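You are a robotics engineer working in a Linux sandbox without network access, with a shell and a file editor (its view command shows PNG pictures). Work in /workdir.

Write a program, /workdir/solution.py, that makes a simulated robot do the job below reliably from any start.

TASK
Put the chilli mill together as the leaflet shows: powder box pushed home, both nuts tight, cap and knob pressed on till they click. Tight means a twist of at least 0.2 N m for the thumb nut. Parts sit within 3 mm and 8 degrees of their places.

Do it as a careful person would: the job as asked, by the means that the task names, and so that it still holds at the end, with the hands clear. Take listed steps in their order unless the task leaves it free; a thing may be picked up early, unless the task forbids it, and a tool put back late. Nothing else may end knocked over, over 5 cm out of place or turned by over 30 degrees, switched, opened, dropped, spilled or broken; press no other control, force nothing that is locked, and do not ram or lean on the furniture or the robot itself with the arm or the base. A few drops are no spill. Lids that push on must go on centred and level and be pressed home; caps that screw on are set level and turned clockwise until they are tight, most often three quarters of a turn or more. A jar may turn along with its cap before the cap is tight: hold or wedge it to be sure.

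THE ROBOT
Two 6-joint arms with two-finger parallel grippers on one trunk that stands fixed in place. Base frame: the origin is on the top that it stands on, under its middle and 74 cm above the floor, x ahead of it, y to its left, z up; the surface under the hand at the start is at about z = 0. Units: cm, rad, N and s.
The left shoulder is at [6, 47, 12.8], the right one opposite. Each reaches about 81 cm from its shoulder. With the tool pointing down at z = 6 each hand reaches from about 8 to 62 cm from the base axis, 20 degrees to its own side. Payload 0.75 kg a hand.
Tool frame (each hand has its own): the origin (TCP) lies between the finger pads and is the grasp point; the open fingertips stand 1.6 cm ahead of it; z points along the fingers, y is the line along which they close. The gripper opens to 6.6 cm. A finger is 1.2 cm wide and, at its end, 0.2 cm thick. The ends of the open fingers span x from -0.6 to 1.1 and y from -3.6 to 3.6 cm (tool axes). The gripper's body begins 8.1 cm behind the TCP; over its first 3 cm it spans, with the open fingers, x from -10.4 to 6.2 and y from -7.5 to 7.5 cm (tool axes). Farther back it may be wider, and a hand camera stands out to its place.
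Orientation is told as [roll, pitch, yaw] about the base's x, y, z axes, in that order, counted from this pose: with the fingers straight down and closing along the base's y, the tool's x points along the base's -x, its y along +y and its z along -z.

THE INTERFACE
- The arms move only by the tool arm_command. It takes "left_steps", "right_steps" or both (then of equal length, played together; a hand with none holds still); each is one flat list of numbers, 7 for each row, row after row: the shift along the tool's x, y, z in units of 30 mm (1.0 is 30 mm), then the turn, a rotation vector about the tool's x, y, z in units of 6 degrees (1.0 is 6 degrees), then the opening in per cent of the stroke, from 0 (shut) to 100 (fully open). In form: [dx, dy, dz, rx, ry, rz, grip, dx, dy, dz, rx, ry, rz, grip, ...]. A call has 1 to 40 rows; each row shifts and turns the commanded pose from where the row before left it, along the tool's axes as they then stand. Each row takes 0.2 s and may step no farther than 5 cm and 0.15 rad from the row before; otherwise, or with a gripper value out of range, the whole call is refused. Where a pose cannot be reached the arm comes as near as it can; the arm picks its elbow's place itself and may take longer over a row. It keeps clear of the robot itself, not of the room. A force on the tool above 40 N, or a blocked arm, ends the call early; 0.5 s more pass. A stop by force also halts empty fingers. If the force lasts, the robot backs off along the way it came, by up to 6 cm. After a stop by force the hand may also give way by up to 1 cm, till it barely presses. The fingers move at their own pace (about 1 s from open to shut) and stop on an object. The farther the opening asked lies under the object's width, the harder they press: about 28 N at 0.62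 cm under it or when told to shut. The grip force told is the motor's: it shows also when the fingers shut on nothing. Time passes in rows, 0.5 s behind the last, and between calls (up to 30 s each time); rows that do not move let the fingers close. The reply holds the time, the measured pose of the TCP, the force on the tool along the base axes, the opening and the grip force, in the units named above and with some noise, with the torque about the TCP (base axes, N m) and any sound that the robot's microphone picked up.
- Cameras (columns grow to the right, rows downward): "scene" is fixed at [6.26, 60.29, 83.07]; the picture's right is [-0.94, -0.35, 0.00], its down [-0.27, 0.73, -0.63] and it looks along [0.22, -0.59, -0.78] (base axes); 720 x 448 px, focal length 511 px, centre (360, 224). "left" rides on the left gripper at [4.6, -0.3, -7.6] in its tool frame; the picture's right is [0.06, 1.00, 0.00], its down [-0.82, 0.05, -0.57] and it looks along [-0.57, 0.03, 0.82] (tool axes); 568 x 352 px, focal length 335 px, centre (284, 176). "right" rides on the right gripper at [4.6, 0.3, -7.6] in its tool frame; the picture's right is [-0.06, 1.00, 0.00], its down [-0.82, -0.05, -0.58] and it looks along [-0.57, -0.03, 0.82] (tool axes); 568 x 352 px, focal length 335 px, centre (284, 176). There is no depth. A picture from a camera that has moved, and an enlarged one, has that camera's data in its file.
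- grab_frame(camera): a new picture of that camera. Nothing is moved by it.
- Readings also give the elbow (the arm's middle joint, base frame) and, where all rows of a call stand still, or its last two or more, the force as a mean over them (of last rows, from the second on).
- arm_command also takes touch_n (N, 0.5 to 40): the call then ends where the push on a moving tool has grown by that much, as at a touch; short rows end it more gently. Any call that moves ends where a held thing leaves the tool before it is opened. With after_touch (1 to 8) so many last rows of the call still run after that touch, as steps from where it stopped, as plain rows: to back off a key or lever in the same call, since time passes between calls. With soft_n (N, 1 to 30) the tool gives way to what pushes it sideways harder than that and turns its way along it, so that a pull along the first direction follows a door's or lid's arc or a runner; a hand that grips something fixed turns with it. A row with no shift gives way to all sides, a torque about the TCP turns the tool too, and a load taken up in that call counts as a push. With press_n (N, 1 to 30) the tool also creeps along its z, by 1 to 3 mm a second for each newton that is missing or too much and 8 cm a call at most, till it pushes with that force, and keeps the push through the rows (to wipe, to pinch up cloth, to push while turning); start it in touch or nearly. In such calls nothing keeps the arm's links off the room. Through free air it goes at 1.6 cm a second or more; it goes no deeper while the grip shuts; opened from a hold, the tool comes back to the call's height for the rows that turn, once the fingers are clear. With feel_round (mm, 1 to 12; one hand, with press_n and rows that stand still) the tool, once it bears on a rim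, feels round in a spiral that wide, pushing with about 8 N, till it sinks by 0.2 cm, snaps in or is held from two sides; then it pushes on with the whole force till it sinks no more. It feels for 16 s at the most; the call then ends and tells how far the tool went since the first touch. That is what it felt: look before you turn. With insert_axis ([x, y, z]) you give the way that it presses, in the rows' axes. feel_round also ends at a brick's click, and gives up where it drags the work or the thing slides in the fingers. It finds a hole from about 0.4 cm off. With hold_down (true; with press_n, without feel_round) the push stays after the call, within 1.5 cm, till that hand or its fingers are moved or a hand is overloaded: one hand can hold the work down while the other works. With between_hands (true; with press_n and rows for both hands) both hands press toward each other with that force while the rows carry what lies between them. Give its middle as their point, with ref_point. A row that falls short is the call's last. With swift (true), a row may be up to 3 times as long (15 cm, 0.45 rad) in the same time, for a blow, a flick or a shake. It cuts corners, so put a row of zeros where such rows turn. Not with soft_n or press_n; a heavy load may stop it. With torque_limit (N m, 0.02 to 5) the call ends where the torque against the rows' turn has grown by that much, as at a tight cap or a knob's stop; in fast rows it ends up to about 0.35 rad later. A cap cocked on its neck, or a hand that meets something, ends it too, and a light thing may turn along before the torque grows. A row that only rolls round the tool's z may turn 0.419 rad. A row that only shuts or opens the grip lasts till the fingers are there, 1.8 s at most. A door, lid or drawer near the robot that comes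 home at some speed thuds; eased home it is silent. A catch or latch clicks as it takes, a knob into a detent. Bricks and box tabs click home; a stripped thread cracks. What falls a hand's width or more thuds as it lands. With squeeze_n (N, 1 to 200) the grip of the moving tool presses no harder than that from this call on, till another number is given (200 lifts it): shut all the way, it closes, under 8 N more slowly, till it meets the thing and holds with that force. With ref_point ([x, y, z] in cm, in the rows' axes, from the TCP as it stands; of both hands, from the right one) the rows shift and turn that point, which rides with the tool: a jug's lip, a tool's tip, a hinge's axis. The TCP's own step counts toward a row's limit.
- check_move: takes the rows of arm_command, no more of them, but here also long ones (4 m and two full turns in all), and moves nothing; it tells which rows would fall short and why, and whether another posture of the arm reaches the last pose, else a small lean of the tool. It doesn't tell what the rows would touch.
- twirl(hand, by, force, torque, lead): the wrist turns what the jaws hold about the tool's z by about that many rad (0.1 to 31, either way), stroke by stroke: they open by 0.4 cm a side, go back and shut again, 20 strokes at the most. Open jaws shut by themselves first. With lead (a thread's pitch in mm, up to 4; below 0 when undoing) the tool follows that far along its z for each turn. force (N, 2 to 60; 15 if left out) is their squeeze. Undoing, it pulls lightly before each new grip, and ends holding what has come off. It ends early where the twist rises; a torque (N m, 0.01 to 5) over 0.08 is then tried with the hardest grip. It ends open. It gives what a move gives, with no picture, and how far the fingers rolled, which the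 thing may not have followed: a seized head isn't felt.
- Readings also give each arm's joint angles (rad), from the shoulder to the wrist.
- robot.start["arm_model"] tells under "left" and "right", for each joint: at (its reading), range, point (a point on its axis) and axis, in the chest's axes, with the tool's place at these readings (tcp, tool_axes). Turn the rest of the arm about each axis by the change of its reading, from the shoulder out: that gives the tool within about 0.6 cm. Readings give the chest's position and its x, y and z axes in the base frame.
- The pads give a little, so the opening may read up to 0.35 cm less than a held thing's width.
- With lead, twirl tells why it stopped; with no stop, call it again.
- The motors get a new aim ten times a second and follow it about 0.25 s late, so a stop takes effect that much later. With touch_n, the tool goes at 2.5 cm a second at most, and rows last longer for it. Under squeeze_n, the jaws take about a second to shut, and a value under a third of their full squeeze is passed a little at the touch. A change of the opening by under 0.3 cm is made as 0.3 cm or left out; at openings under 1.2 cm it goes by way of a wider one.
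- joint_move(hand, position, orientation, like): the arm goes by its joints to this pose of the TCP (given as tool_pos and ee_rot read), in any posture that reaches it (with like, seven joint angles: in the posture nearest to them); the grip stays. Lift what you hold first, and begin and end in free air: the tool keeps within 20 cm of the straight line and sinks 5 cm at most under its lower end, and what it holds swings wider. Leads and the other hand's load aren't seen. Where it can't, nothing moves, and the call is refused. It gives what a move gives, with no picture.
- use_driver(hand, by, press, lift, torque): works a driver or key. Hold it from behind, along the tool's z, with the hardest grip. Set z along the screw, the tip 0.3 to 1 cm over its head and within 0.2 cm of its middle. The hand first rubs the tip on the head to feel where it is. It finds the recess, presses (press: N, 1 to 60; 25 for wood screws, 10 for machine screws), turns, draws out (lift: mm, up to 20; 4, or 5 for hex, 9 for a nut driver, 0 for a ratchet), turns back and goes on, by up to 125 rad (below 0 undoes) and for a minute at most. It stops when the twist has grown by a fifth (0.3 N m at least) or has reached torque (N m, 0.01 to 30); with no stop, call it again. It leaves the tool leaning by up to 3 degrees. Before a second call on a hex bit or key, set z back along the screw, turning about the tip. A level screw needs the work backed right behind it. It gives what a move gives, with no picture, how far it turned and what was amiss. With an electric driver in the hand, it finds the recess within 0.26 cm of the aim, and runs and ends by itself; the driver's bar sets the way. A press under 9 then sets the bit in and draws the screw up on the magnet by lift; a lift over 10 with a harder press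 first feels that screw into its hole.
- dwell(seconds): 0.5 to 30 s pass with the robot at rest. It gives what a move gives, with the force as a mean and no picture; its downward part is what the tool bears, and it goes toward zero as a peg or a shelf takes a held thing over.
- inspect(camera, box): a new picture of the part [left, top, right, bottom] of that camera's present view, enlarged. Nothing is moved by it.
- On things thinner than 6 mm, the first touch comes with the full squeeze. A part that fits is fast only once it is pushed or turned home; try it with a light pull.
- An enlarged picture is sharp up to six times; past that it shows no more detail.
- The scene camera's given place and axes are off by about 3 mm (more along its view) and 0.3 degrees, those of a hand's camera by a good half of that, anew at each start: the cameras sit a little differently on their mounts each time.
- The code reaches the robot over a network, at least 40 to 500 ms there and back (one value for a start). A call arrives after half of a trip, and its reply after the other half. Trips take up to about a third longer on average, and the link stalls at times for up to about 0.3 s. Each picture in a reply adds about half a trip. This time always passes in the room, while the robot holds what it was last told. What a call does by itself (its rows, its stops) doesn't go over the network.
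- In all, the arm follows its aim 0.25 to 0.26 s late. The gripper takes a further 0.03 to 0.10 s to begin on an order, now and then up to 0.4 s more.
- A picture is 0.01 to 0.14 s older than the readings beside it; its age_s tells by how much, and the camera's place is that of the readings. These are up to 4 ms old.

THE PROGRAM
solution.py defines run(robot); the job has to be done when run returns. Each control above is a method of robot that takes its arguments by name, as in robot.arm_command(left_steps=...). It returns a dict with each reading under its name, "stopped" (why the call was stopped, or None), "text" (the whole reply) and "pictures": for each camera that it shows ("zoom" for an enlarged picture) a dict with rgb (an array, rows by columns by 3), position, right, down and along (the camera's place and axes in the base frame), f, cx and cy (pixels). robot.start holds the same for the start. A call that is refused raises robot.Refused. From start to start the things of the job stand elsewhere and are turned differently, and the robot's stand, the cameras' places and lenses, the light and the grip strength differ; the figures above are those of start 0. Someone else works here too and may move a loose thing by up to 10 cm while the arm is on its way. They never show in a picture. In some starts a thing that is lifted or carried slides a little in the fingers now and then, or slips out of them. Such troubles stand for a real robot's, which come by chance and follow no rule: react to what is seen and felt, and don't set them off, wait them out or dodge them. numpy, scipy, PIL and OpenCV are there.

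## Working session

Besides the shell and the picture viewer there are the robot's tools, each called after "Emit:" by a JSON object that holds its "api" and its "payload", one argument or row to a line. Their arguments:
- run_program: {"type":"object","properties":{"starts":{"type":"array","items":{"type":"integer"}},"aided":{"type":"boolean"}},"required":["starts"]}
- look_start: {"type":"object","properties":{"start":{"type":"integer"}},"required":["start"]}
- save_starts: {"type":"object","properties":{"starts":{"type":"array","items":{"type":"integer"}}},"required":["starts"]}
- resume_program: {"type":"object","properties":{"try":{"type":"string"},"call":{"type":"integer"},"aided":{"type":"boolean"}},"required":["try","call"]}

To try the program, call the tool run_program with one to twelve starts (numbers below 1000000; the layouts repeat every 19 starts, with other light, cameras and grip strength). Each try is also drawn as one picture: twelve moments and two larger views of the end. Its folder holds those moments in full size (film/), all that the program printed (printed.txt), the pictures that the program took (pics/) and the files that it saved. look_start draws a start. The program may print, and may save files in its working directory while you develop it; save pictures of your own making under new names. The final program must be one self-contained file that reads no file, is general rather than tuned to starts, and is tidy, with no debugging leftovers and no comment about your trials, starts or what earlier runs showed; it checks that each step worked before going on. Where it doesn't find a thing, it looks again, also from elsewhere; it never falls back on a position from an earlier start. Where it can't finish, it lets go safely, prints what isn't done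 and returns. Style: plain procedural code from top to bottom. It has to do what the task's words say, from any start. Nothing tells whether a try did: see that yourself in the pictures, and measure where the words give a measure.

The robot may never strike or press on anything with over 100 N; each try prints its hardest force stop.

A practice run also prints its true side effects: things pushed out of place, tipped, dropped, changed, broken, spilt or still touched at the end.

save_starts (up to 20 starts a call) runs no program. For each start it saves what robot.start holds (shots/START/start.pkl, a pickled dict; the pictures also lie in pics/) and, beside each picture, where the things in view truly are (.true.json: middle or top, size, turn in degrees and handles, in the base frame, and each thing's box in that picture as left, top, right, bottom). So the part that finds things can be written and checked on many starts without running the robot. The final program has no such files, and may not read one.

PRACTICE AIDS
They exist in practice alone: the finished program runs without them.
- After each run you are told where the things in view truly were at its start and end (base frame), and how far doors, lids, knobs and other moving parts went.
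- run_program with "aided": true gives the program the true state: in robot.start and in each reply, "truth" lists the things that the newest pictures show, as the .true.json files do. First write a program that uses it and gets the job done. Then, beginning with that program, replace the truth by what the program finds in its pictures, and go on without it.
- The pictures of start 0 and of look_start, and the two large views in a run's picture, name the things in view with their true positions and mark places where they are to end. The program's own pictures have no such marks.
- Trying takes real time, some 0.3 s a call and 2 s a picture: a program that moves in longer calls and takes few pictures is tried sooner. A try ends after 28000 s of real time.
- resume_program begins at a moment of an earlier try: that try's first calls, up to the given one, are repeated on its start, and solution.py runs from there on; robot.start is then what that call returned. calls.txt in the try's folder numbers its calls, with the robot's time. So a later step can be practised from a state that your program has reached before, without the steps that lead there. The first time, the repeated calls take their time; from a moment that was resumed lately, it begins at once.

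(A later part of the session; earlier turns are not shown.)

```bash
cd /workdir && cat src/20_shapes.py src/30_vision.py
```

```text
# ---------------------------------------------------------------- the parts, in cm, each in its own frame

# Tints: the least step in lightness, redness and yellowness that a material makes against plain ground.
STEEL = (0, 0, 0)
RED = (0, 0.5, 0)
BRASS = (0, 0, 0.4)
WOOD = (0, 0.2, 0)
BLACK = (-0.4, 0, 0)
CREAM = (0.3, 0, 0)


def block(low, high, tint, weight=1.0, foot=True):
    corners = np.array([low, high], float)
    return {"corners": corners, "place": np.eye(4), "middle": corners.mean(0), "tint": tint, "weight": weight, "foot": foot}


def lathe(profile, rims, tint, at=(0, 0), weight=1.0, smooth=False):
    """A turned solid: (radius, height) points up its outside and down its inside; `rims` are the sharp ones."""
    profile = np.array(profile, float)
    solid = {"profile": profile, "rims": list(rims), "place": frame((*at, 0)), "middle": profile[:, 1].mean() * UP,
             "tint": tint, "weight": weight}
    if smooth:
        outside = profile[:profile[:, 1].argmax() + 1]
        length = np.r_[0, np.cumsum(np.linalg.norm(np.diff(outside, axis=0), axis=1))]
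        solid["curve"] = CubicSpline(length, outside)(np.linspace(0, length[-1], 400))
    return solid


def circle(radius, height, at=(0, 0), weight=1.0):
    return lathe([(radius, height)], [0], STEEL, at, weight)


def placed(shape, pose):
    return [dict(solid, place=pose @ solid["place"]) for solid in shape]


POST_X, POST_TOP, PLATE_TOP, FACE_Y, PIN_X = 5.6, 13.85, 8.6, -5.5, 7.0
TRAY_FLOOR, TRAY_RIM = 0.4, 1.4

SHAPES = {
    "mill": [block((-7.5, -6.5, 0.4), (7.5, 6.5, 1.6), RED, 0.15),
             block((-6.6, -5.5, 1.6), (6.6, 5.5, 7.8), WOOD, 0.4),
             block((-6.9, -5.8, 7.8), (6.9, 5.8, PLATE_TOP), RED),
             circle(2.15, PLATE_TOP + 0.01)]
            + [lathe([(0.65, PLATE_TOP), (0.65, POST_TOP), (0.28, POST_TOP), (0.28, 15.7), (0, 15.7)], [0, 1], STEEL, (x, 0))
               for x in (-POST_X, POST_X)],
    "tray": [block((-14, -15.5, 0.0), (14, 15.5, 1.2), CREAM)],
    "box": [block((-3.6, -3.6, 0), (3.6, 5.8, 0.4), WOOD, 0.0),
            block((-3.6, -3.6, 0), (-3.2, 5.8, 3.5), WOOD),
            block((3.2, -3.6, 0), (3.6, 5.8, 3.5), WOOD),
            block((-3.6, 5.4, 0), (3.6, 5.8, 3.5), WOOD),
            block((-3.6, -3.6, 0), (3.6, -3.15, 3.5), WOOD, 0.3),
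            block((-4.2, -4.2, 0), (4.2, -3.55, 3.97), (-0.3, 0.2, 0)),
            *placed([lathe([(0.48, 0), (0.48, 0.8), (0.89, 0.9), (0.89, 1.75), (0.7, 1.95), (0, 1.95)], [3, 4], BRASS)],
                    frame((0, -4.2, 2.05), turn([np.pi / 2, 0, 0])))],
    "spindle": [lathe([(0.4, 0), (0.4, 1.6)], [], STEEL, weight=0.0),
                lathe([(0, 1.6), (1.42, 1.6), (1.3, 2.3), (0.62, 3.7), (0, 3.7)], [1], BLACK),
                lathe([(0.45, 3.7), (0.45, 10.4), (0, 10.4)], [0, 1], STEEL),
                block((-0.31, -0.31, 10.4), (0.31, 0.31, 12.0), STEEL),
                lathe([(0.29, 12.0), (0.29, 13.3), (0.2, 13.4), (0, 13.4)], [1], STEEL)],
    "ring": [lathe([(2.1, 0), (2.1, 2.1), (1.57, 2.1), (1.6, 0)], [0, 1, 2, 3], BLACK)],
    "hopper": [lathe([(2.5, 0), (2.5, 1.2), (2.95, 1.8), (3.46, 2.4), (3.81, 3.2), (4.05, 4.0), (4.25, 4.8), (4.05, 4.8),
                      (3.6, 3.2), (3.2, 2.4), (2.2, 1.3), (2.2, 0)], [0, 6, 7], BRASS)],
    "bar": [block((-6.7, -1.2, 0), (6.7, 1.2, 0.7), RED), circle(0.49, 0.71)]
           + [circle(0.35, 0.71, (x, 0)) for x in (-POST_X, POST_X)],
    "nut": [lathe([(0.7, 0), (0.7, 0.4), (1.3, 0.4), (1.3, 1.35), (1.25, 1.4), (0.32, 1.4), (0.32, 0)], [2, 3, 5], BRASS)],
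    "spacer": [lathe([(0.95, 0), (0.95, 1.95), (0.5, 1.95)], [0, 1], STEEL),
               lathe([(0.5, 1.95), (0.5, 0), (0, 0)], [0], BLACK)],
    "crank": [block((-1.1, -1, 0), (1.1, 1, 1.55), BLACK),
              block((1.1, -1, 0.1), (8.0, 1, 0.68), BLACK),
              block((-0.34, -0.34, 1.55), (0.34, 0.34, 1.56), BLACK, 0.6),
              lathe([(0.35, 0.68), (0.35, 2.62), (0.27, 2.7), (0, 2.7)], [1], STEEL, (PIN_X, 0))],
    "cap": [lathe([(0.9, 0), (0.9, 0.7), (0.9, 1.3), (0.8, 1.7), (0.5, 1.9), (0, 2.0)], [0], STEEL, smooth=True)],
    "knob": [lathe([(0.93, 0), (0.85, 0.5), (0.91, 1), (1.07, 1.5), (1.25, 2), (1.34, 2.5), (1.23, 3), (0.85, 3.37), (0, 3.5)],
                   [0], WOOD, smooth=True)],
}
SHAPES["stand"] = [block((-2.5, -2.5, -0.4), (2.5, 2.5, 1.6), WOOD)] + SHAPES["spindle"]

# Paints: bounds on lightness, redness and yellowness, counted from the tray's, and the share of a part that has them.
RED_PAINT = ((-9, 0.45, -0.2), (9, 9, 0.3), 0.4)
BRASS_PAINT = ((-9, 0.05, 0.45), (9, 0.8, 9), 0.5)
WOOD_PAINT = ((-9, 0.12, 0.08), (9, 0.45, 0.45), 0.6)
PAINTS = {
    "mill": RED_PAINT, "bar": RED_PAINT, "hopper": BRASS_PAINT, "nut": BRASS_PAINT,
    "box": WOOD_PAINT, "stand": WOOD_PAINT, "knob": WOOD_PAINT,
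    "tray": ((-0.6, -0.1, -0.1), (0.6, 0.1, 0.1), 0.5),
    "spindle": ((-9, -0.14, -0.2), (9, 0.14, 0.12), 0.4),
    "ring": ((-1.4, -0.14, -0.2), (-0.3, 0.08, 0.03), 0.6),
    "spacer": ((-0.45, -0.1, -0.08), (0.6, 0.08, 0.08), 0.5),
    "crank": ((-9, -0.14, -0.2), (-0.65, 0.12, 0.1), 0.6),
    "cap": ((-0.2, -0.18, -0.3), (9, 0.03, -0.055), 0.1),
}

# Where each part belongs, in the mill's frame: its front is -y and the crank points to the back.
SEATS = {
    "box": frame((0, FACE_Y + 3.6, 1.6)),
    "spindle": frame((0, 0, 6.2)),
    "ring": frame((0, 0, 7.8)),
    "hopper": frame((0, 0, PLATE_TOP)),
    "bar": frame((0, 0, POST_TOP)),
    "first nut": frame((-POST_X, 0, POST_TOP + 0.7)),
    "second nut": frame((POST_X, 0, POST_TOP + 0.7)),
    "spacer": frame((0, 0, POST_TOP + 0.7)),
    "crank": frame((0, 0, 16.6), yaw=np.pi / 2),
    "cap": frame((0, 0, 18.15)),
    "knob": frame((0, PIN_X, 17.3)),
}


# ---------------------------------------------------------------- fitting shapes to pictures

def make_view(picture, camera):
    """A picture prepared for fitting; `camera` is its true pose as far as it is known."""
    rgb = cv2.GaussianBlur(picture["rgb"].astype(np.float32), (0, 0), 0.8)
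    log = np.log(rgb + 14.0)
    red, green, blue = log[..., 0], log[..., 1], log[..., 2]
    tones = np.dstack([(red + green + blue) / 3, 1.3 * (red - green), green - blue])
    grain = np.median(np.abs(tones[2:] - tones[:-2]).reshape(-1, 3), axis=0)
    return {"rgb": picture["rgb"], "tones": tones, "camera": camera, "f": picture["f"],
            "centre": np.array([picture["cx"], picture["cy"]]),
            "scale": (0.012 + 2.0 * grain).astype(np.float32),
            "covered": np.zeros(rgb.shape[:2], np.uint8), "maps": {}}


def project(view, points):
    seen = carry(inverse(view["camera"]), points)
    return view["centre"] + view["f"] * seen[..., :2] / np.maximum(seen[..., 2:], 0.5)


def rays(view, pixels):
    flat = (np.asarray(pixels, float) - view["centre"]) / view["f"]
    return unit(np.concatenate([flat, np.ones(flat.shape[:-1] + (1,))], -1) @ view["camera"][:3, :3].T)


def on_level(view, pixels, height):
    eye, ray = view["camera"][:3, 3], rays(view, pixels)
    return eye + ray * (height - eye[2]) / np.minimum(ray[..., 2:], -0.02)


def sample(image, pixels):
    at = (pixels - 0.5).astype(np.float32)
    return cv2.remap(image, at[..., 0], at[..., 1], cv2.INTER_LINEAR, borderMode=cv2.BORDER_REPLICATE)


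def in_sight(view, pixels, margin=3):
    height, width = view["covered"].shape
    inside = np.all((pixels > margin) & (pixels < [width - margin, height - margin]), axis=-1)
    at = np.clip(pixels, 0, [width - 1, height - 1]).astype(int)
    return inside & (view["covered"][at[..., 1], at[..., 0]] == 0)


def first_hit(solids, origin, directions):
    """For each ray from `origin`: how far it gets, and the index of the solid that stops it."""
    far = np.full(len(directions), np.inf)
    which = np.full(len(directions), -1)
    with np.errstate(all="ignore"):
        for index, solid in enumerate(solids):
            eye, ways = carry(inverse(solid["place"]), origin), directions @ solid["place"][:3, :3]
            if "corners" in solid:
                a, b = (solid["corners"][0] - eye) / ways, (solid["corners"][1] - eye) / ways
                enter, leave = np.minimum(a, b).max(1), np.maximum(a, b).min(1)
                reach = np.where((leave > enter) & (enter > 0), enter, np.inf)
            elif len(solid["profile"]) > 1:
                (r0, z0), (r1, z1) = solid["profile"][:-1].T[:, :, None], solid["profile"][1:].T[:, :, None]
                t = (z0 - eye[2]) / ways[:, 2]
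                radius = np.hypot(eye[0] + t * ways[:, 0], eye[1] + t * ways[:, 1])
                flat = (z0 == z1) & (t > 0) & (radius > np.minimum(r0, r1)) & (radius < np.maximum(r0, r1))
                reach = np.where(flat, t, np.inf).min(0)
                slope = (r1 - r0) / (z1 - z0)
                here, growth = r0 + slope * (eye[2] - z0), slope * ways[:, 2]
                a = ways[:, 0] ** 2 + ways[:, 1] ** 2 - growth ** 2
                b = ways[:, :2] @ eye[:2] - here * growth
                root = np.sqrt(b * b - a * (eye[:2] @ eye[:2] - here ** 2))
                for t in ((-b - root) / a, (-b + root) / a):
                    z = eye[2] + t * ways[:, 2]
                    wall = (t > 0) & (z > np.minimum(z0, z1)) & (z < np.maximum(z0, z1))
                    reach = np.minimum(reach, np.where(wall, t, np.inf).min(0))
            else:
                continue
            which = np.where(reach < far, index, which)
            far = np.minimum(far, reach)
    return far, which


def edges_of(solid, eye, step):
    """Points on a solid's sharp edges and on its outline as seen from `eye`, with their tangents."""
    points, tangents = [np.zeros((0, 3))], [np.zeros((0, 3))]
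    eye = carry(inverse(solid["place"]), eye)

    def line(a, b):
        count = max(1, int(round(np.linalg.norm(b - a) / step)))
        points.append(a + (np.arange(count)[:, None] + 0.5) / count * (b - a))
        tangents.append(np.tile(unit(b - a), (count, 1)))

    if "corners" in solid:
        corners = solid["corners"]
        for axis in range(3):
            for u, v in ((0, 0), (0, 1), (1, 0), (1, 1)):
                pick = np.roll([0, u, v], axis)
                a = corners[pick, [0, 1, 2]]
                b = a.copy()
                b[axis] = corners[1, axis]
                if solid["foot"] or axis == 2 or pick[2] == 1:
                    line(a, b)
    else:
        for radius, z in solid["profile"][solid["rims"]]:
            angles = np.linspace(0, 2 * np.pi, max(12, int(2 * np.pi * radius / step)), endpoint=False)
            out = np.stack([np.cos(angles), np.sin(angles), 0 * angles], 1)
            points.append(radius * out + z * UP)
            tangents.append(np.cross(UP, out))
        distance, bearing = np.hypot(eye[0], eye[1]) + 1e-9, np.arctan2(eye[1], eye[0])
        curve = solid.get("curve", solid["profile"])
        low, high = curve[:-1], curve[1:]
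        rise = np.maximum(high[:, 1] - low[:, 1], 1e-9)
        cosine = (low[:, 0] + (high[:, 0] - low[:, 0]) / rise * (eye[2] - low[:, 1])) / distance
        shown = (rise > 1e-6) & (np.abs(cosine) < 1)
        for side in (-1, 1):
            angles = bearing + side * np.arccos(cosine[shown])
            out = np.stack([np.cos(angles), np.sin(angles), 0 * angles], 1)
            ends = [end[shown, :1] * out + end[shown, 1:] * UP for end in (low, high)]
            if "curve" in solid:
                way = np.cumsum(np.linalg.norm(np.diff(ends[0], axis=0, prepend=ends[0][:1]), axis=1))
                spaced = np.unique(way // step, return_index=True)[1]
                points.append(ends[0][spaced])
                tangents.append(unit(np.cross(np.cross(np.cross(UP, out), ends[1] - ends[0]), ends[0] - eye))[spaced])
            else:
                for a, b in zip(*ends):
                    line(a, b)
    return carry(solid["place"], np.vstack(points)), np.vstack(tangents) @ solid["place"][:3, :3].T


def visible_edges(view, shape, pose, others=(), gap=6.0, framed=True):
    """The shape's edge points that the view should show, some `gap` pixels apart."""
    eye = view["camera"][:3, 3]
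    near = carry(inverse(pose), eye)
    points, tangents, weights = [], [], []
    for solid in shape:
        if solid["weight"] > 0:
            p, t = edges_of(solid, near, gap * np.linalg.norm(near - carry(solid["place"], solid["middle"])) / view["f"])
            points.append(p)
            tangents.append(t)
            weights.append(np.full(len(p), solid["weight"]))
    points, tangents, weights = carry(pose, np.vstack(points)), np.vstack(tangents) @ pose[:3, :3].T, np.concatenate(weights)
    pixels = project(view, points)
    along = project(view, points + 0.01 * tangents) - pixels
    distance = np.linalg.norm(points - eye, axis=1)
    weights = weights * np.clip(np.linalg.norm(along, axis=1) * distance / (0.01 * view["f"]), 0, 1)
    keep = (in_sight(view, pixels) | (not framed)) & ((points - eye) @ view["camera"][:3, 2] > 2.0)
    points, pixels, distance, weights = points[keep], pixels[keep], distance[keep], weights[keep]
    normals = unit(along[keep])[:, ::-1] * [1, -1]
    sides = [rays(view, pixels + side * normals) for side in (-1.2, 1.2)]
    far, which = zip(*[first_hit(shape, near, way @ pose[:3, :3]) for way in sides])
    keep = np.maximum(*far) > distance - 0.15 - 5 * distance / view["f"]
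    for other, place in others:
        for way in sides:
            keep &= first_hit(other, carry(inverse(place), eye), way @ place[:3, :3])[0] > distance - 0.3
    tints = np.array([solid["tint"] for solid in shape] + [STEEL], float)
    contrast = tints[which[1]] - tints[which[0]]
    weights = weights * np.where((which[0] == which[1]) & np.isclose(far[0], far[1], atol=0.5), 0.6, 1.0)
    return {"points": points[keep], "pixels": pixels[keep], "normals": normals[keep],
            "weights": weights[keep], "contrast": contrast[keep]}


def pixel_motion(view, points, origin):
    """How each point's pixel moves with a twist about `origin`."""
    axes = view["camera"][:3, :3]
    seen = (points - view["camera"][:3, 3]) @ axes
    by_shift = (axes.T[None, :2] - (seen[:, :2] / seen[:, 2:])[:, :, None] * axes[:, 2]) * (view["f"] / seen[:, 2])[:, None, None]
    return np.concatenate([by_shift, np.cross((points - origin)[:, None], by_shift)], 2)


def edge_maps(view, blur):
    """Edge strength for eight directions, and each tone's slope, both widened by `blur` pixels."""
    if blur not in view["maps"]:
        shrink = max(1, blur // 2)
        tones = view["tones"] / view["scale"]
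        tones = cv2.resize(tones, None, fx=1 / min(shrink, 2), fy=1 / min(shrink, 2), interpolation=cv2.INTER_AREA)
        gx, gy = cv2.Sobel(tones, -1, 1, 0, scale=0.25), cv2.Sobel(tones, -1, 0, 1, scale=0.25)
        xx, xy, yy = (gx * gx).sum(2), (gx * gy).sum(2), (gy * gy).sum(2)
        free = cv2.resize(view["covered"], xx.shape[::-1], interpolation=cv2.INTER_NEAREST) == 0
        size = (view["covered"].shape[1] // shrink, view["covered"].shape[0] // shrink)
        strength = []
        for angle in np.arange(8) * np.pi / 8:
            c, s = float(np.cos(angle)), float(np.sin(angle))
            power = np.maximum((c * c - 3 * s * s) * xx + 8 * c * s * xy + (s * s - 3 * c * c) * yy, 0)
            layer = cv2.resize(free * power / (power + 6), size, interpolation=cv2.INTER_AREA)
            layer = cv2.GaussianBlur(layer, (0, 0), 0.6 * blur / shrink)
            strength.append((layer - cv2.GaussianBlur(layer, (0, 0), 2.5 * blur / shrink + 2)) * (0.8 + 0.4 * blur))
        soft = cv2.GaussianBlur(cv2.resize(view["tones"], size, interpolation=cv2.INTER_AREA), (0, 0), 0.7 * blur / shrink)
        slopes = [cv2.Sobel(soft, -1, dx, 1 - dx, scale=0.3 * blur / shrink) for dx in (1, 0)]
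        view["maps"][blur] = (np.array(strength), slopes, shrink)
    return view["maps"][blur]


def match(view, edges, pixels, blur):
    """How well the edges fit the picture if they lie at `pixels` (one row per trial)."""
    strength, slopes, shrink = edge_maps(view, blur)
    column = np.clip((pixels[..., 0] / shrink).astype(int), 0, strength.shape[2] - 1)
    row = np.clip((pixels[..., 1] / shrink).astype(int), 0, strength.shape[1] - 1)
    normals = edges["normals"]
    direction = np.round(np.arctan2(normals[:, 1], normals[:, 0]) * 8 / np.pi).astype(int) % 8
    score = np.minimum(strength[direction, row, column], 1.0)
    for tone in range(3):
        told = np.flatnonzero(edges["contrast"][:, tone])
        at = row[:, told], column[:, told], tone
        step = slopes[0][at] * normals[told, 0] + slopes[1][at] * normals[told, 1]
        score[:, told] += np.clip(step / edges["contrast"][told, tone], -0.5, 1.0)
    return np.where(in_sight(view, pixels), score, 0.15) @ edges["weights"] / (edges["weights"].sum() + 1e-9)


def search(views, shape, pose, doubt, others):
    """The best pose within the doubt, by drawing ever narrower clouds of trials."""
    random = np.random.default_rng(0)
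    guess, cloud, precision = pose, doubt, np.linalg.inv(doubt)
    for stage in range(9):
        if stage % 3 == 0:
            shown = [(view, visible_edges(view, shape, pose, others(view), gap=9.0)) for view in views]
            shown = [(view, {key: value[::len(value) // 220 + 1] for key, value in edges.items()}, pose)
                     for view, edges in shown if len(edges["points"]) >= 8]
        twists = random.normal(size=(2500 if stage == 0 else 700, 6)) @ np.linalg.cholesky(cloud).T * 1.2
        away = twists + twist_between(guess, pose)
        score, widest = -0.006 * np.einsum("ni,ij,nj->n", away, precision, away), 0.0
        for view, edges, then in shown:
            points = carry(pose @ inverse(then), edges["points"])
            motion = pixel_motion(view, points, pose[:3, 3])
            sway = np.sqrt(np.einsum("nij,jk,nik->", motion, cloud, motion) / len(motion))
            moved = pose[:3, 3] + twists[:, None, :3] + (points - pose[:3, 3]) @ turn(twists[:, 3:]).transpose(0, 2, 1)
            score += match(view, edges, project(view, moved), 8 if sway > 22 else 4 if sway > 7 else 2) / len(shown)
            widest = max(widest, sway)
        if widest < 1.2:
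            break
        best = twists[np.argsort(-score)[:20]]
        share = np.linspace(2, 0.2, 20)[:, None] / 22
        mean = (share * best).sum(0)
        cloud = 0.9 * (best - mean).T @ (share * (best - mean)) + 0.08 * cloud
        pose = twisted(pose, mean)
    return pose


def snap(view, edges, reach):
    """For each edge point: how far along its normal the picture's edge lies, and how clear it is."""
    offsets = np.arange(-reach - 1.5, reach + 1.6, 0.5)
    normals = edges["normals"]
    lines = edges["pixels"][:, None] + offsets[:, None] * normals[:, None]
    across = normals[:, None, ::-1] * [1, -1]
    profile = sum(sample(view["tones"], lines + side * across) for side in (-2.0, 0.0, 2.0)) / 3
    step = (profile[:, 4:] - profile[:, :-4]) / view["scale"]
    size = np.linalg.norm(step, axis=2)
    offsets = offsets[2:-2]
    agrees = np.einsum("nkt,nt->nk", step, unit(edges["contrast"])) / (size + 1e-6)
    clear = size ** 2 / (size ** 2 + 5.0) * np.where(agrees < -0.3, 0.3, 1.0)
    peak = (size[:, 1:-1] >= size[:, 2:]) & (size[:, 1:-1] > size[:, :-2])
    merit = peak * (clear * (1 + 0.1 * np.log1p(size)) * np.exp(-0.8 * (offsets / reach) ** 2))[:, 1:-1]
    each, best = np.arange(len(size)), merit.argmax(1) + 1
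    a, b, c = size[each, best - 1], size[each, best], size[each, best + 1]
    return offsets[best] + 0.25 * (a - c) / np.minimum(a - 2 * b + c, -1e-6), clear[each, best] * (merit.max(1) > 0)


def fit(views, shape, guess, doubt, others=lambda view: ()):
    """Fit a shape's pose to the edges in the views; tells the pose, its doubt and the share of edges found."""
    pose = search(views, shape, guess, doubt, others)
    precision = np.linalg.inv(doubt)
    for reach in (5, 4, 3, 2, 2):
        rows, misses, clear, weights = [], [], [], []
        for view in views:
            edges = visible_edges(view, shape, pose, others(view))
            if len(edges["points"]):
                miss, seen = snap(view, edges, reach)
                rows.append(np.einsum("ni,nij->nj", edges["normals"], pixel_motion(view, edges["points"], pose[:3, 3])))
                misses.append(miss)
                clear.append(seen)
                weights.append(edges["weights"])
        if sum(len(miss) for miss in misses) < 8:
            return {"pose": guess, "doubt": doubt, "share": 0.0, "count": 0}
        rows, misses, clear, weights = np.vstack(rows), np.concatenate(misses), np.concatenate(clear), np.concatenate(weights)
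        twist = np.zeros(6)
        for _ in range(4):
            trust = weights * clear / (1 + ((misses - rows @ twist) / (0.3 * reach)) ** 2) ** 2
            normal = rows.T @ (trust[:, None] * rows) + precision
            twist = np.linalg.solve(normal, rows.T @ (trust * misses) - precision @ twist_between(guess, pose))
        pose = twisted(pose, twist)
    found = weights * clear * (np.abs(misses - rows @ twist) < 1.0)
    return {"pose": pose, "doubt": np.linalg.inv(normal), "share": found.sum() / weights.sum(), "count": found.sum()}


def painted(view, paint):
    """The pixels whose tones, counted from the tray's, lie within the paint's bounds."""
    tones = view["tones"] - view["white"]
    return np.all((tones > paint[0]) & (tones < paint[1]), axis=2) & (view["covered"] == 0)


def scan(view, shape, paint, stance, yaws, allowed, count):
    """The likeliest poses of a shape, turned from its stance by one of the yaws, wherever it is allowed."""
    outline = carry(stance, np.vstack([edges_of(solid, 30 * np.ones(3), 0.5)[0] for solid in shape]))
    middle, size = (outline.min(0) + outline.max(0)) / 2, np.ptp(outline[:, :2], axis=0).min()
    across = size * view["f"] / (view["camera"][2, 3] - middle[2])
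    blur = 8 if across > 75 else 4 if across > 26 else 2
    height, width = view["covered"].shape
    pixels = np.mgrid[4:width:blur, 4:height:blur].reshape(2, -1).T
    share = cv2.blur(painted(view, paint).astype(np.float32), (int(across) + 1,) * 2)[pixels[:, 1], pixels[:, 0]]
    spots = on_level(view, pixels, middle[2])
    keep = allowed(spots) & (share > 0.3 * paint[2])
    spots, cells = spots[keep], (pixels[keep] // 120) @ [1, 10]
    trials = []
    for cell in np.unique(cells):
        here = spots[cells == cell]
        centre = np.median(here, axis=0)
        for yaw in yaws:
            pose = frame(centre, yaw=yaw) @ frame(-middle) @ stance
            edges = visible_edges(view, shape, pose, gap=blur + 2.0, framed=False)
            edges = {key: value[::len(edges["points"]) // 90 + 1] for key, value in edges.items()}
            score = match(view, edges, project(view, edges["points"] + (here - centre)[:, None]), blur)
            trials += [(score[at], here[at], yaw, shifted(pose, here[at] - centre)) for at in np.argsort(-score)[:30]]
    best = []
    for trial in sorted(trials, key=lambda trial: -trial[0]):
        if len(best) < count and all(np.linalg.norm(trial[1] - kept[1]) > size / 2 or abs(wrap(trial[2] - kept[2])) > 0.6
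                                     for kept in best):
            best.append(trial)
    return [trial[3] for trial in best]


def paint_share(view, shape, paint, pose):
    """How much of the shape's face in the view has its paint, as a share of what it should."""
    outline = visible_edges(view, shape, pose, framed=False)["pixels"]
    if not len(outline):
        return 0.0
    pixels = np.stack(np.meshgrid(*np.linspace(outline.min(0), outline.max(0), 32).T), -1).reshape(-1, 2)
    pixels = pixels[in_sight(view, pixels)]
    inside = first_hit(shape, carry(inverse(pose), view["camera"][:3, 3]), rays(view, pixels) @ pose[:3, :3])[1] >= 0
    column, row = pixels[inside].astype(int).T
    return min(1.0, painted(view, paint)[row, column].sum() / (paint[2] * inside.sum() + 1))


def likeness(view, shape, pose, others=()):
    edges = visible_edges(view, shape, pose, others, gap=3.0, framed=False)
    return match(view, edges, edges["pixels"][None], 2)[0] if len(edges["points"]) else 0.0
```

```bash
cd /workdir && cat src/65_mill.py src/70_taking.py
```

```text
# ---------------------------------------------------------------- bringing the mill within reach of both hands

WORK_YAWS = np.radians([170, 175, 180, 185])        # the front faces the left arm and the posts stand abreast of the right one


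def room_for_mill(mill):
    """The least gap between the mill's foot and a tray."""
    along = np.linspace(-1, 1, 15)
    outline = np.vstack([np.c_[7.5 * along, 0 * along + 6.5 * side, 0 * along] for side in (-1, 1)])
    return min((np.abs(carry(inverse(state["things"][hand + " tray"]) @ mill, outline)[:, :2]) - (14, 15.5)).max(1).min()
               for hand in HANDS)


def work_stretch(mill):
    """The longest stretch that either arm needs to hold a part over the mill."""
    spots = (("left", (0, 0, 20.0)), ("right", (0, 0, 22.5)), ("right", (POST_X, 0, 19.3)), ("right", (-POST_X, 0, 19.3)))
    return max(stretch(hand, frame(carry(mill, point), FINGERS_DOWN)) for hand, point in spots)


def workplace():
    return min((frame((x, y, 0), yaw=yaw) for x in np.arange(18, 21.1, 1.0) for y in np.arange(-7, 7, 0.25) for yaw in WORK_YAWS),
               key=lambda mill: work_stretch(mill) + 0.35 * abs(mill[0, 3] - 19) + 5 * max(0, 1.0 - room_for_mill(mill)))


def legs(mill, goal):
    """The mill's way to the goal in short legs. It turns midway between the trays, where it has room."""
    middle = np.mean([state["things"][hand + " tray"][1, 3] for hand in HANDS])
    poses = []
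    while len(poses) < 30:
        spin = wrap(yaw_of(goal) - yaw_of(mill))
        shift = (goal[:3, 3] if abs(spin) < 0.35 else np.array([22.0, middle, 0])) - mill[:3, 3]
        if abs(spin) < 0.1 and np.all(np.abs(shift[:2]) < (1.0, 0.6)):
            break
        mill = frame(mill[:3, 3] + np.clip(shift, (-2.5, -1.5, 0), (2.5, 1.5, 0)), yaw=yaw_of(mill) + np.clip(spin, -0.28, 0.28))
        poses.append(mill)
    return poses


def legs_within_reach(hand, grip, poses):
    """How many of the mill's poses the hand can follow in this grip, and the longest stretch among them."""
    last, longest = None, 0.0
    for count, mill in enumerate(poses):
        joints = posture(hand, mill @ grip)
        if joints is None or abs(joints[5]) > 2.6 or last is not None and abs(joints[5] - last[5]) > 1:
            return count, -longest
        last, longest = joints, max(longest, stretch(hand, mill @ grip))
    return len(poses), -longest


def take_mill(goal):
    """Pinch the top plate between its outer edge and its hole, with the hand that can take it farthest."""
    way = [mill_place()] + legs(mill_place(), goal)
    grips = [(hand, hand_pose((0, side * 3.95, 8.7), yaw) @ frame((-0.2, 0, 0)))
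             for hand in HANDS for side in (-1, 1) for yaw in (0, np.pi)]
    hand, grip = max(grips, key=lambda choice: legs_within_reach(*choice, way))
    if legs_within_reach(hand, grip, way)[0] < 2:
        raise Trouble("the mill is out of reach")
    make_room(other(hand))
    state["watcher"] = None
    travel(hand, within_reach(hand, shifted(mill_place() @ grip, 10 * UP)), HIGH - 3, opening=STROKE)
    mill = sight_mill(look(hand))
    if mill is None or np.linalg.norm(mill[:2, 3] - way[0][:2, 3]) > 1.5:
        return None
    slide(hand, shifted(mill @ grip, 3.5 * UP), opening=5.2)
    mill = sight_mill(look(hand))
    if mill is None:
        return None
    creep(hand, shifted(mill @ grip, 1.6 * UP), gaps=(0.8, 0.0), within=0.1)
    slide(hand, mill @ grip, step=0.5, allow=0, touch_n=8)
    if 3.2 < set_fingers(hand, 0, squeeze_n=200) < 5.0:
        return hand
    let_go(hand, 5.2, 10 * UP)
    return None


def drag_mill(hand, goal):
    """Lead the pinched mill leg by leg, looking after each, for as long as the hand can follow."""
    height = tool(hand)[2, 3]
    for _ in range(24):
        mill, start = mill_place(), tool(hand)
        way = legs(mill, goal)
        grip = inverse(mill) @ start
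        if not way or legs_within_reach(hand, grip, [mill, way[0]])[0] < 2:
            return
        reply = follow(hand, line(start, shifted(way[0] @ grip, 0.3 * (height - start[2, 3]) * UP), 1.0), rest=1)
        set_mill_place(tool(hand) @ inverse(grip), 0.7, 0.07)
        mill = sight_mill(look(hand), learning=False)
        if mill is None:
            return
        set_mill_place(mill, 0.7, 0.07)
        if reply["stopped"] or state["arms"][hand]["width"] < 3.0:
            return


def place_mill():
    goal = workplace()
    for _ in range(7):
        miss = twist_between(mill_place(), goal)
        near = abs(miss[0]) < 1.6 and abs(miss[1]) < 1.2 and abs(miss[5]) < 0.14
        if near and work_stretch(mill_place()) < REACH - 0.5 or not legs(mill_place(), goal):
            return
        hand = take_mill(goal)
        if hand:
            drag_mill(hand, goal)
            let_go(hand, 5.2, 10 * UP)
            set_mill_place(mill_place(), 0.7, 0.07)
        if not hand or sight_mill(look(hand)) is None:
            hand = min(HANDS, key=lambda hand: np.linalg.norm(tool(hand)[:2, 3] - mill_place()[:2, 3]))
            study_mill(hand)
    raise Trouble("the mill could not be brought within reach of both hands")


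# ---------------------------------------------------------------- taking parts

ALL_ROUND = np.arange(16) * np.pi / 8
ACROSS = (0.0, np.pi)                       # facing along the posts, square to the view of the hand that watches
PAD = frame((-0.2, 0, 0))                   # the pads' middle lies a little to the side of the TCP


def upright_grips(height, yaws=ALL_ROUND):
    return [hand_pose((0, 0, height), yaw) @ PAD for yaw in yaws]


# For each part: the hand that fits it, the tool's possible poses on it, its width there, the ways that the tool
# may face at the mill, and the height over its seat at which it is brought in.
PARTS = {
    "box": {"hand": "left", "grips": [hand_pose((-1.9 * np.cos(yaw), -3.7, 3.0), yaw) for yaw in ACROSS], "width": 1.0},
    "spindle": {"hand": "left", "grips": upright_grips(9.6, ALL_ROUND[::4]), "width": 0.9, "facings": ACROSS, "over": 4.2},
    "ring": {"hand": "left", "grips": [hand_pose((0, 0, 2.6), yaw, 0.7) @ frame((-0.1, 0, -0.1)) for yaw in ALL_ROUND],
             "width": 4.2, "facings": (np.pi / 2,), "over": 13.3},
    "hopper": {"hand": "left", "width": 0.25, "facings": (0.0,), "over": 12.3,
               "grips": [frame(yaw=yaw) @ frame((0, -4.15, 4.8), turn([0.27, 0, 0]) @ FINGERS_DOWN) @ PAD for yaw in ALL_ROUND]},
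    "bar": {"hand": "right", "grips": upright_grips(1.1, ACROSS), "width": 2.4, "facings": ACROSS, "over": 6.7},
    "nut": {"hand": "right", "grips": [hand_pose((0, 0, 1.9), yaw) for yaw in ALL_ROUND], "width": 2.6,
            "facings": ACROSS, "over": 2.8},
    "spacer": {"hand": "right", "grips": upright_grips(1.9), "width": 1.9, "facings": ACROSS, "over": 6.0},
    "crank": {"hand": "right", "grips": upright_grips(2.2, ACROSS), "width": 2.0, "facings": ACROSS, "over": 4.0},
    "cap": {"hand": "right", "grips": upright_grips(2.05), "width": 1.8, "facings": ACROSS, "over": 2.5},
    "knob": {"hand": "right", "grips": upright_grips(3.2), "width": 2.65, "facings": ACROSS, "over": 4.0},
}


def along(pose, distance):
    return pose @ frame((0, 0, distance))


def held_pose(hand):
    return tool(hand) @ state["arms"][hand]["held"]["pose"]


def tool_for(hand, pose):
    """Where the tool has to be for the held part to have this pose."""
    return pose @ inverse(state["arms"][hand]["held"]["pose"])


def sought_as(name):
    return "stand" if name == "spindle" else kind_of(name)


def strain(hand, poses):
    """How awkward it is for the arm to take up these poses."""
    cost = 0.0
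    for pose in poses:
        joints = posture(hand, pose)
        if joints is None:
            return np.inf
        cost += max(0, stretch(hand, pose) - 54) ** 2 / 10 + 0.3 * joints[3] ** 2 + 0.1 * joints[5] ** 2
    return cost


def surface(shape, pose):
    return carry(pose, np.vstack([edges_of(solid, eye, 0.6)[0] for solid in shape for eye in ((90, 0, 0), (0, 90, 0))]))


def neighbours(hand, name, view, pose):
    """Points on what stands round a part: the mill, the tray's rim and the other loose parts in the view."""
    points = [surface(built(), mill_place()), surface(SHAPES["tray"], state["things"][hand + " tray"])]
    points[1][:, 2] = np.where(points[1][:, 2] > points[1][:, 2].mean(), TRAY_RIM, 0.0)
    loose = {sought_as(part) for part in SEATS if part not in state["fitted"] and part != name
             and PARTS[kind_of(part)]["hand"] == hand}
    for kind in sorted(loose):
        near = spot(view, kind, lambda spots: np.abs(np.linalg.norm((spots - pose[:3, 3])[:, :2], axis=1) - 9) < 7)
        if near is not None:
            points.append(surface(SHAPES[kind], near))
    return np.vstack(points)


def crowding(pose, opening, points):
    """How badly the hand at this pose comes too near the points."""
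    points = carry(inverse(pose), points)
    gap = min(np.maximum(solid["corners"].min(0) - points, points - solid["corners"].max(0)).max(1).min()
              for solid in hand_shape(opening))
    return 10 * max(0, 1.0 - gap) ** 2


def seat_of(name):
    """A part's place in the mill's frame. The knob's follows the crank, which droops a little."""
    if name == "knob" and "crank" in state["fitted"]:
        return frame(carry(state["fitted"]["crank"], (PIN_X, 0, 2.7)) - 2.0 * UP)
    return SEATS[name]


def seats_for(name, grip):
    """The turns of the part's seat at which the tool, in this grip, faces as it may."""
    facings = PARTS[kind_of(name)].get("facings")
    return [frame(seat_of(name)[:3, 3], yaw=yaw - facing(grip)) for yaw in facings] if facings else [seat_of(name)]


def awkwardness(hand, pose, width, points, failed):
    """The cost of gripping at this pose of the tool: for the arm, for what stands near, and if the like has failed."""
    return (strain(hand, [pose, shifted(pose, 3 * UP)]) + crowding(pose, width + 1.6, points)
            + crowding(along(pose, -3.5), STROKE, points)
            + sum(4.0 for tried in failed if np.linalg.norm(twist_between(tried, pose)[3:]) < 0.6))


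def best_grip(hand, name, pose, points, failed):
    """The grip and the turn of the seat that suit the arm best, both where the part lies and at the mill, and their cost."""
    part, choices = PARTS[kind_of(name)], []
    for grip in part["grips"]:
        here = awkwardness(hand, pose @ grip, part["width"], points, failed)
        for seat in seats_for(name, grip):
            there = mill_place() @ seat @ grip
            choices.append((here + strain(hand, [there, shifted(there, part.get("over", 2) * UP)]), grip, seat, here))
    cost, grip, seat, here = min(choices, key=lambda choice: choice[0])
    return grip, seat, here if cost < np.inf else cost


def seen_at(view, kind, guess, shift, height, tilt=None):
    """The part's pose if the view shows it near the guess, else None."""
    found = fit([view], SHAPES[kind], guess, pose_doubt(kind, shift, height, tilt))
    return found["pose"] if rating(view, kind, found) > 0.8 * SOUGHT[kind][2] else None


def holds(hand, width):
    return -0.4 < state["arms"][hand]["width"] - width < 0.25


def grasp(hand, name, pose, grip, width):
    """Close in on a part by sight and shut the fingers on it where it is that wide; tells whether it is in the hand."""
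    kind, opening = sought_as(name), width + 1.6
    travel(hand, within_reach(hand, along(pose @ grip, -7)), HIGH - 4, opening=STROKE)
    pose = seen_at(look(hand), kind, pose, 0.6, 0.3)
    if pose is None:
        return None
    slide(hand, within_reach(hand, along(pose @ grip, -3.5)))
    pose = seen_at(look(hand), kind, pose, 0.25, 0.25)
    if pose is None:
        return None
    set_fingers(hand, opening)
    if creep(hand, pose @ grip, way=(pose @ grip)[:3, 2], gaps=(2.2, 1.3, 0.6, 0.25, 0.0), beyond=0.2) < 0.4:
        set_fingers(hand, 0, squeeze_n=200)
    if holds(hand, width):
        state["arms"][hand]["held"] = {"name": name, "pose": inverse(grip), "width": width, "from": pose}
        slide(hand, within_reach(hand, shifted(tool(hand), 3.5 * UP)), step=0.9)
        if holds(hand, width):
            return True
    let_go(hand, opening, -5 * tool(hand)[:3, 2])
    return False


def glint_on_hub(view, pose):
    """How much lighter than the rest the lightest part of the crank's hub is: much, where the pin is taken for it."""
    x, y = np.meshgrid(*[np.linspace(-0.7, 0.7, 12)] * 2)
    lightness = sample(view["tones"], project(view, carry(pose, np.dstack([x, y, 0 * x + 1.55]))))[..., 0]
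    return np.percentile(lightness, 92) - np.percentile(lightness, 40)


def study_crank(hand, rough):
    """The crank's pose by a closer look, or None: it may lie aslant, and from afar its two ends look alike."""
    centre = np.array([PIN_X / 2, 0, 0.7])
    middle = carry(rough, centre)
    lookout(hand, *middle[:2])
    view, best, pose = look(hand, middle, 3.0), 1.0, None
    for half_turn in (0, np.pi):
        for cant in (0.0, -0.4, 0.4):
            guess = frame(middle, yaw=yaw_of(rough) + half_turn) @ frame(axes=turn([cant, 0, 0])) @ frame(-centre)
            found = fit([view], SHAPES["crank"], guess, pose_doubt("crank", 0.6, 0.7))
            merit = rating(view, "crank", found) - glint_on_hub(view, found["pose"])
            if merit > best:
                best, pose = merit, found["pose"]
    return pose


def bare_places(hand, view):
    """Poses in which the crank would lie flat on the tray where the view shows nothing else, the barest first."""
    bare = cv2.blur(painted(view, PAINTS["tray"]).astype(np.float32), (5, 5)) > 0.8
    x, y = np.meshgrid(np.arange(-3.0, 9.6, 0.7), np.arange(-2.8, 2.9, 0.7))
    ground, tray, places = np.dstack([x, y, 0 * x]).reshape(-1, 3), state["things"][hand + " tray"], []
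    for x, y in np.mgrid[-10:11:2, -12:13:2].reshape(2, -1).T:
        for yaw in ALL_ROUND[::2]:
            pose = frame((x, y, 0), yaw=yaw)
            if np.all(np.abs(carry(pose, ground)[:, :2]) < (13, 14.5)):
                pose = frame((*carry(tray, (x, y, 0))[:2], TRAY_FLOOR), yaw=yaw_of(tray) + yaw)
                pixels = project(view, carry(pose, ground))
                column, row = pixels[in_sight(view, pixels)].astype(int).T
                places.append((1 - bare[row, column].sum() / len(ground), pose))
    return sorted(places, key=lambda place: place[0])[:80]


def lay_crank_flat(hand, view, pose, points, failed):
    """Lift the crank by its pin and lay it where the fingers have room at its hub."""
    grips = [frame((PIN_X, 0, 0)) @ grip for grip in upright_grips(3.05, ALL_ROUND[::2])]
    grip = min(grips, key=lambda grip: awkwardness(hand, pose @ grip, 0.7, points, failed) + 3 * abs(grip[1, 1]))
    if posture(hand, pose @ grip) is None:
        raise Trouble("the crank lies out of reach")

    def cost(share, place):
        return (60 * share + awkwardness(hand, place @ grip, 0.7, points, ()) + best_grip(hand, "crank", place, points, ())[2]
                + 0.3 * abs(wrap(yaw_of(place) - yaw_of(pose))) + 0.03 * np.linalg.norm(place[:3, 3] - pose[:3, 3]))

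    place = min(bare_places(hand, view), key=lambda choice: cost(*choice))[1]
    outcome = grasp(hand, "crank", pose, grip, 0.7)
    if outcome:
        travel(hand, shifted(place @ grip, 1.8 * UP), 9.0, step=2.2)
        creep(hand, place @ grip, gaps=(1.0, 0.5, 0.1), within=0.5)
        let_go(hand, 2.3, 5 * UP)
    failed[:] = [] if outcome else failed + [pose @ grip] * (outcome is False)


def take(hand, name):
    """Find a part and pick it up; tells its seat, turned to suit the grip."""
    failed, laid = [], 0
    for _ in range(8):
        view, pose = search_for(hand, sought_as(name))
        points = neighbours(hand, name, view, pose)
        pose = study_crank(hand, pose) if name == "crank" else pose
        if pose is None:
            continue
        grip, seat, cost = best_grip(hand, name, pose, points, failed)
        if name == "crank" and (cost > 1.5 + 3 * laid or tilt_of(pose) > 0.2):
            lay_crank_flat(hand, view, pose, points, failed)
            laid += 1
            continue
        if cost == np.inf:
            raise Trouble("the %s lies out of reach" % name)
        outcome = grasp(hand, name, pose, grip, PARTS[kind_of(name)]["width"])
        if outcome:
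            return seat
        failed += [pose @ grip] * (outcome is False)
    raise Trouble("the %s could not be picked up" % name)
```

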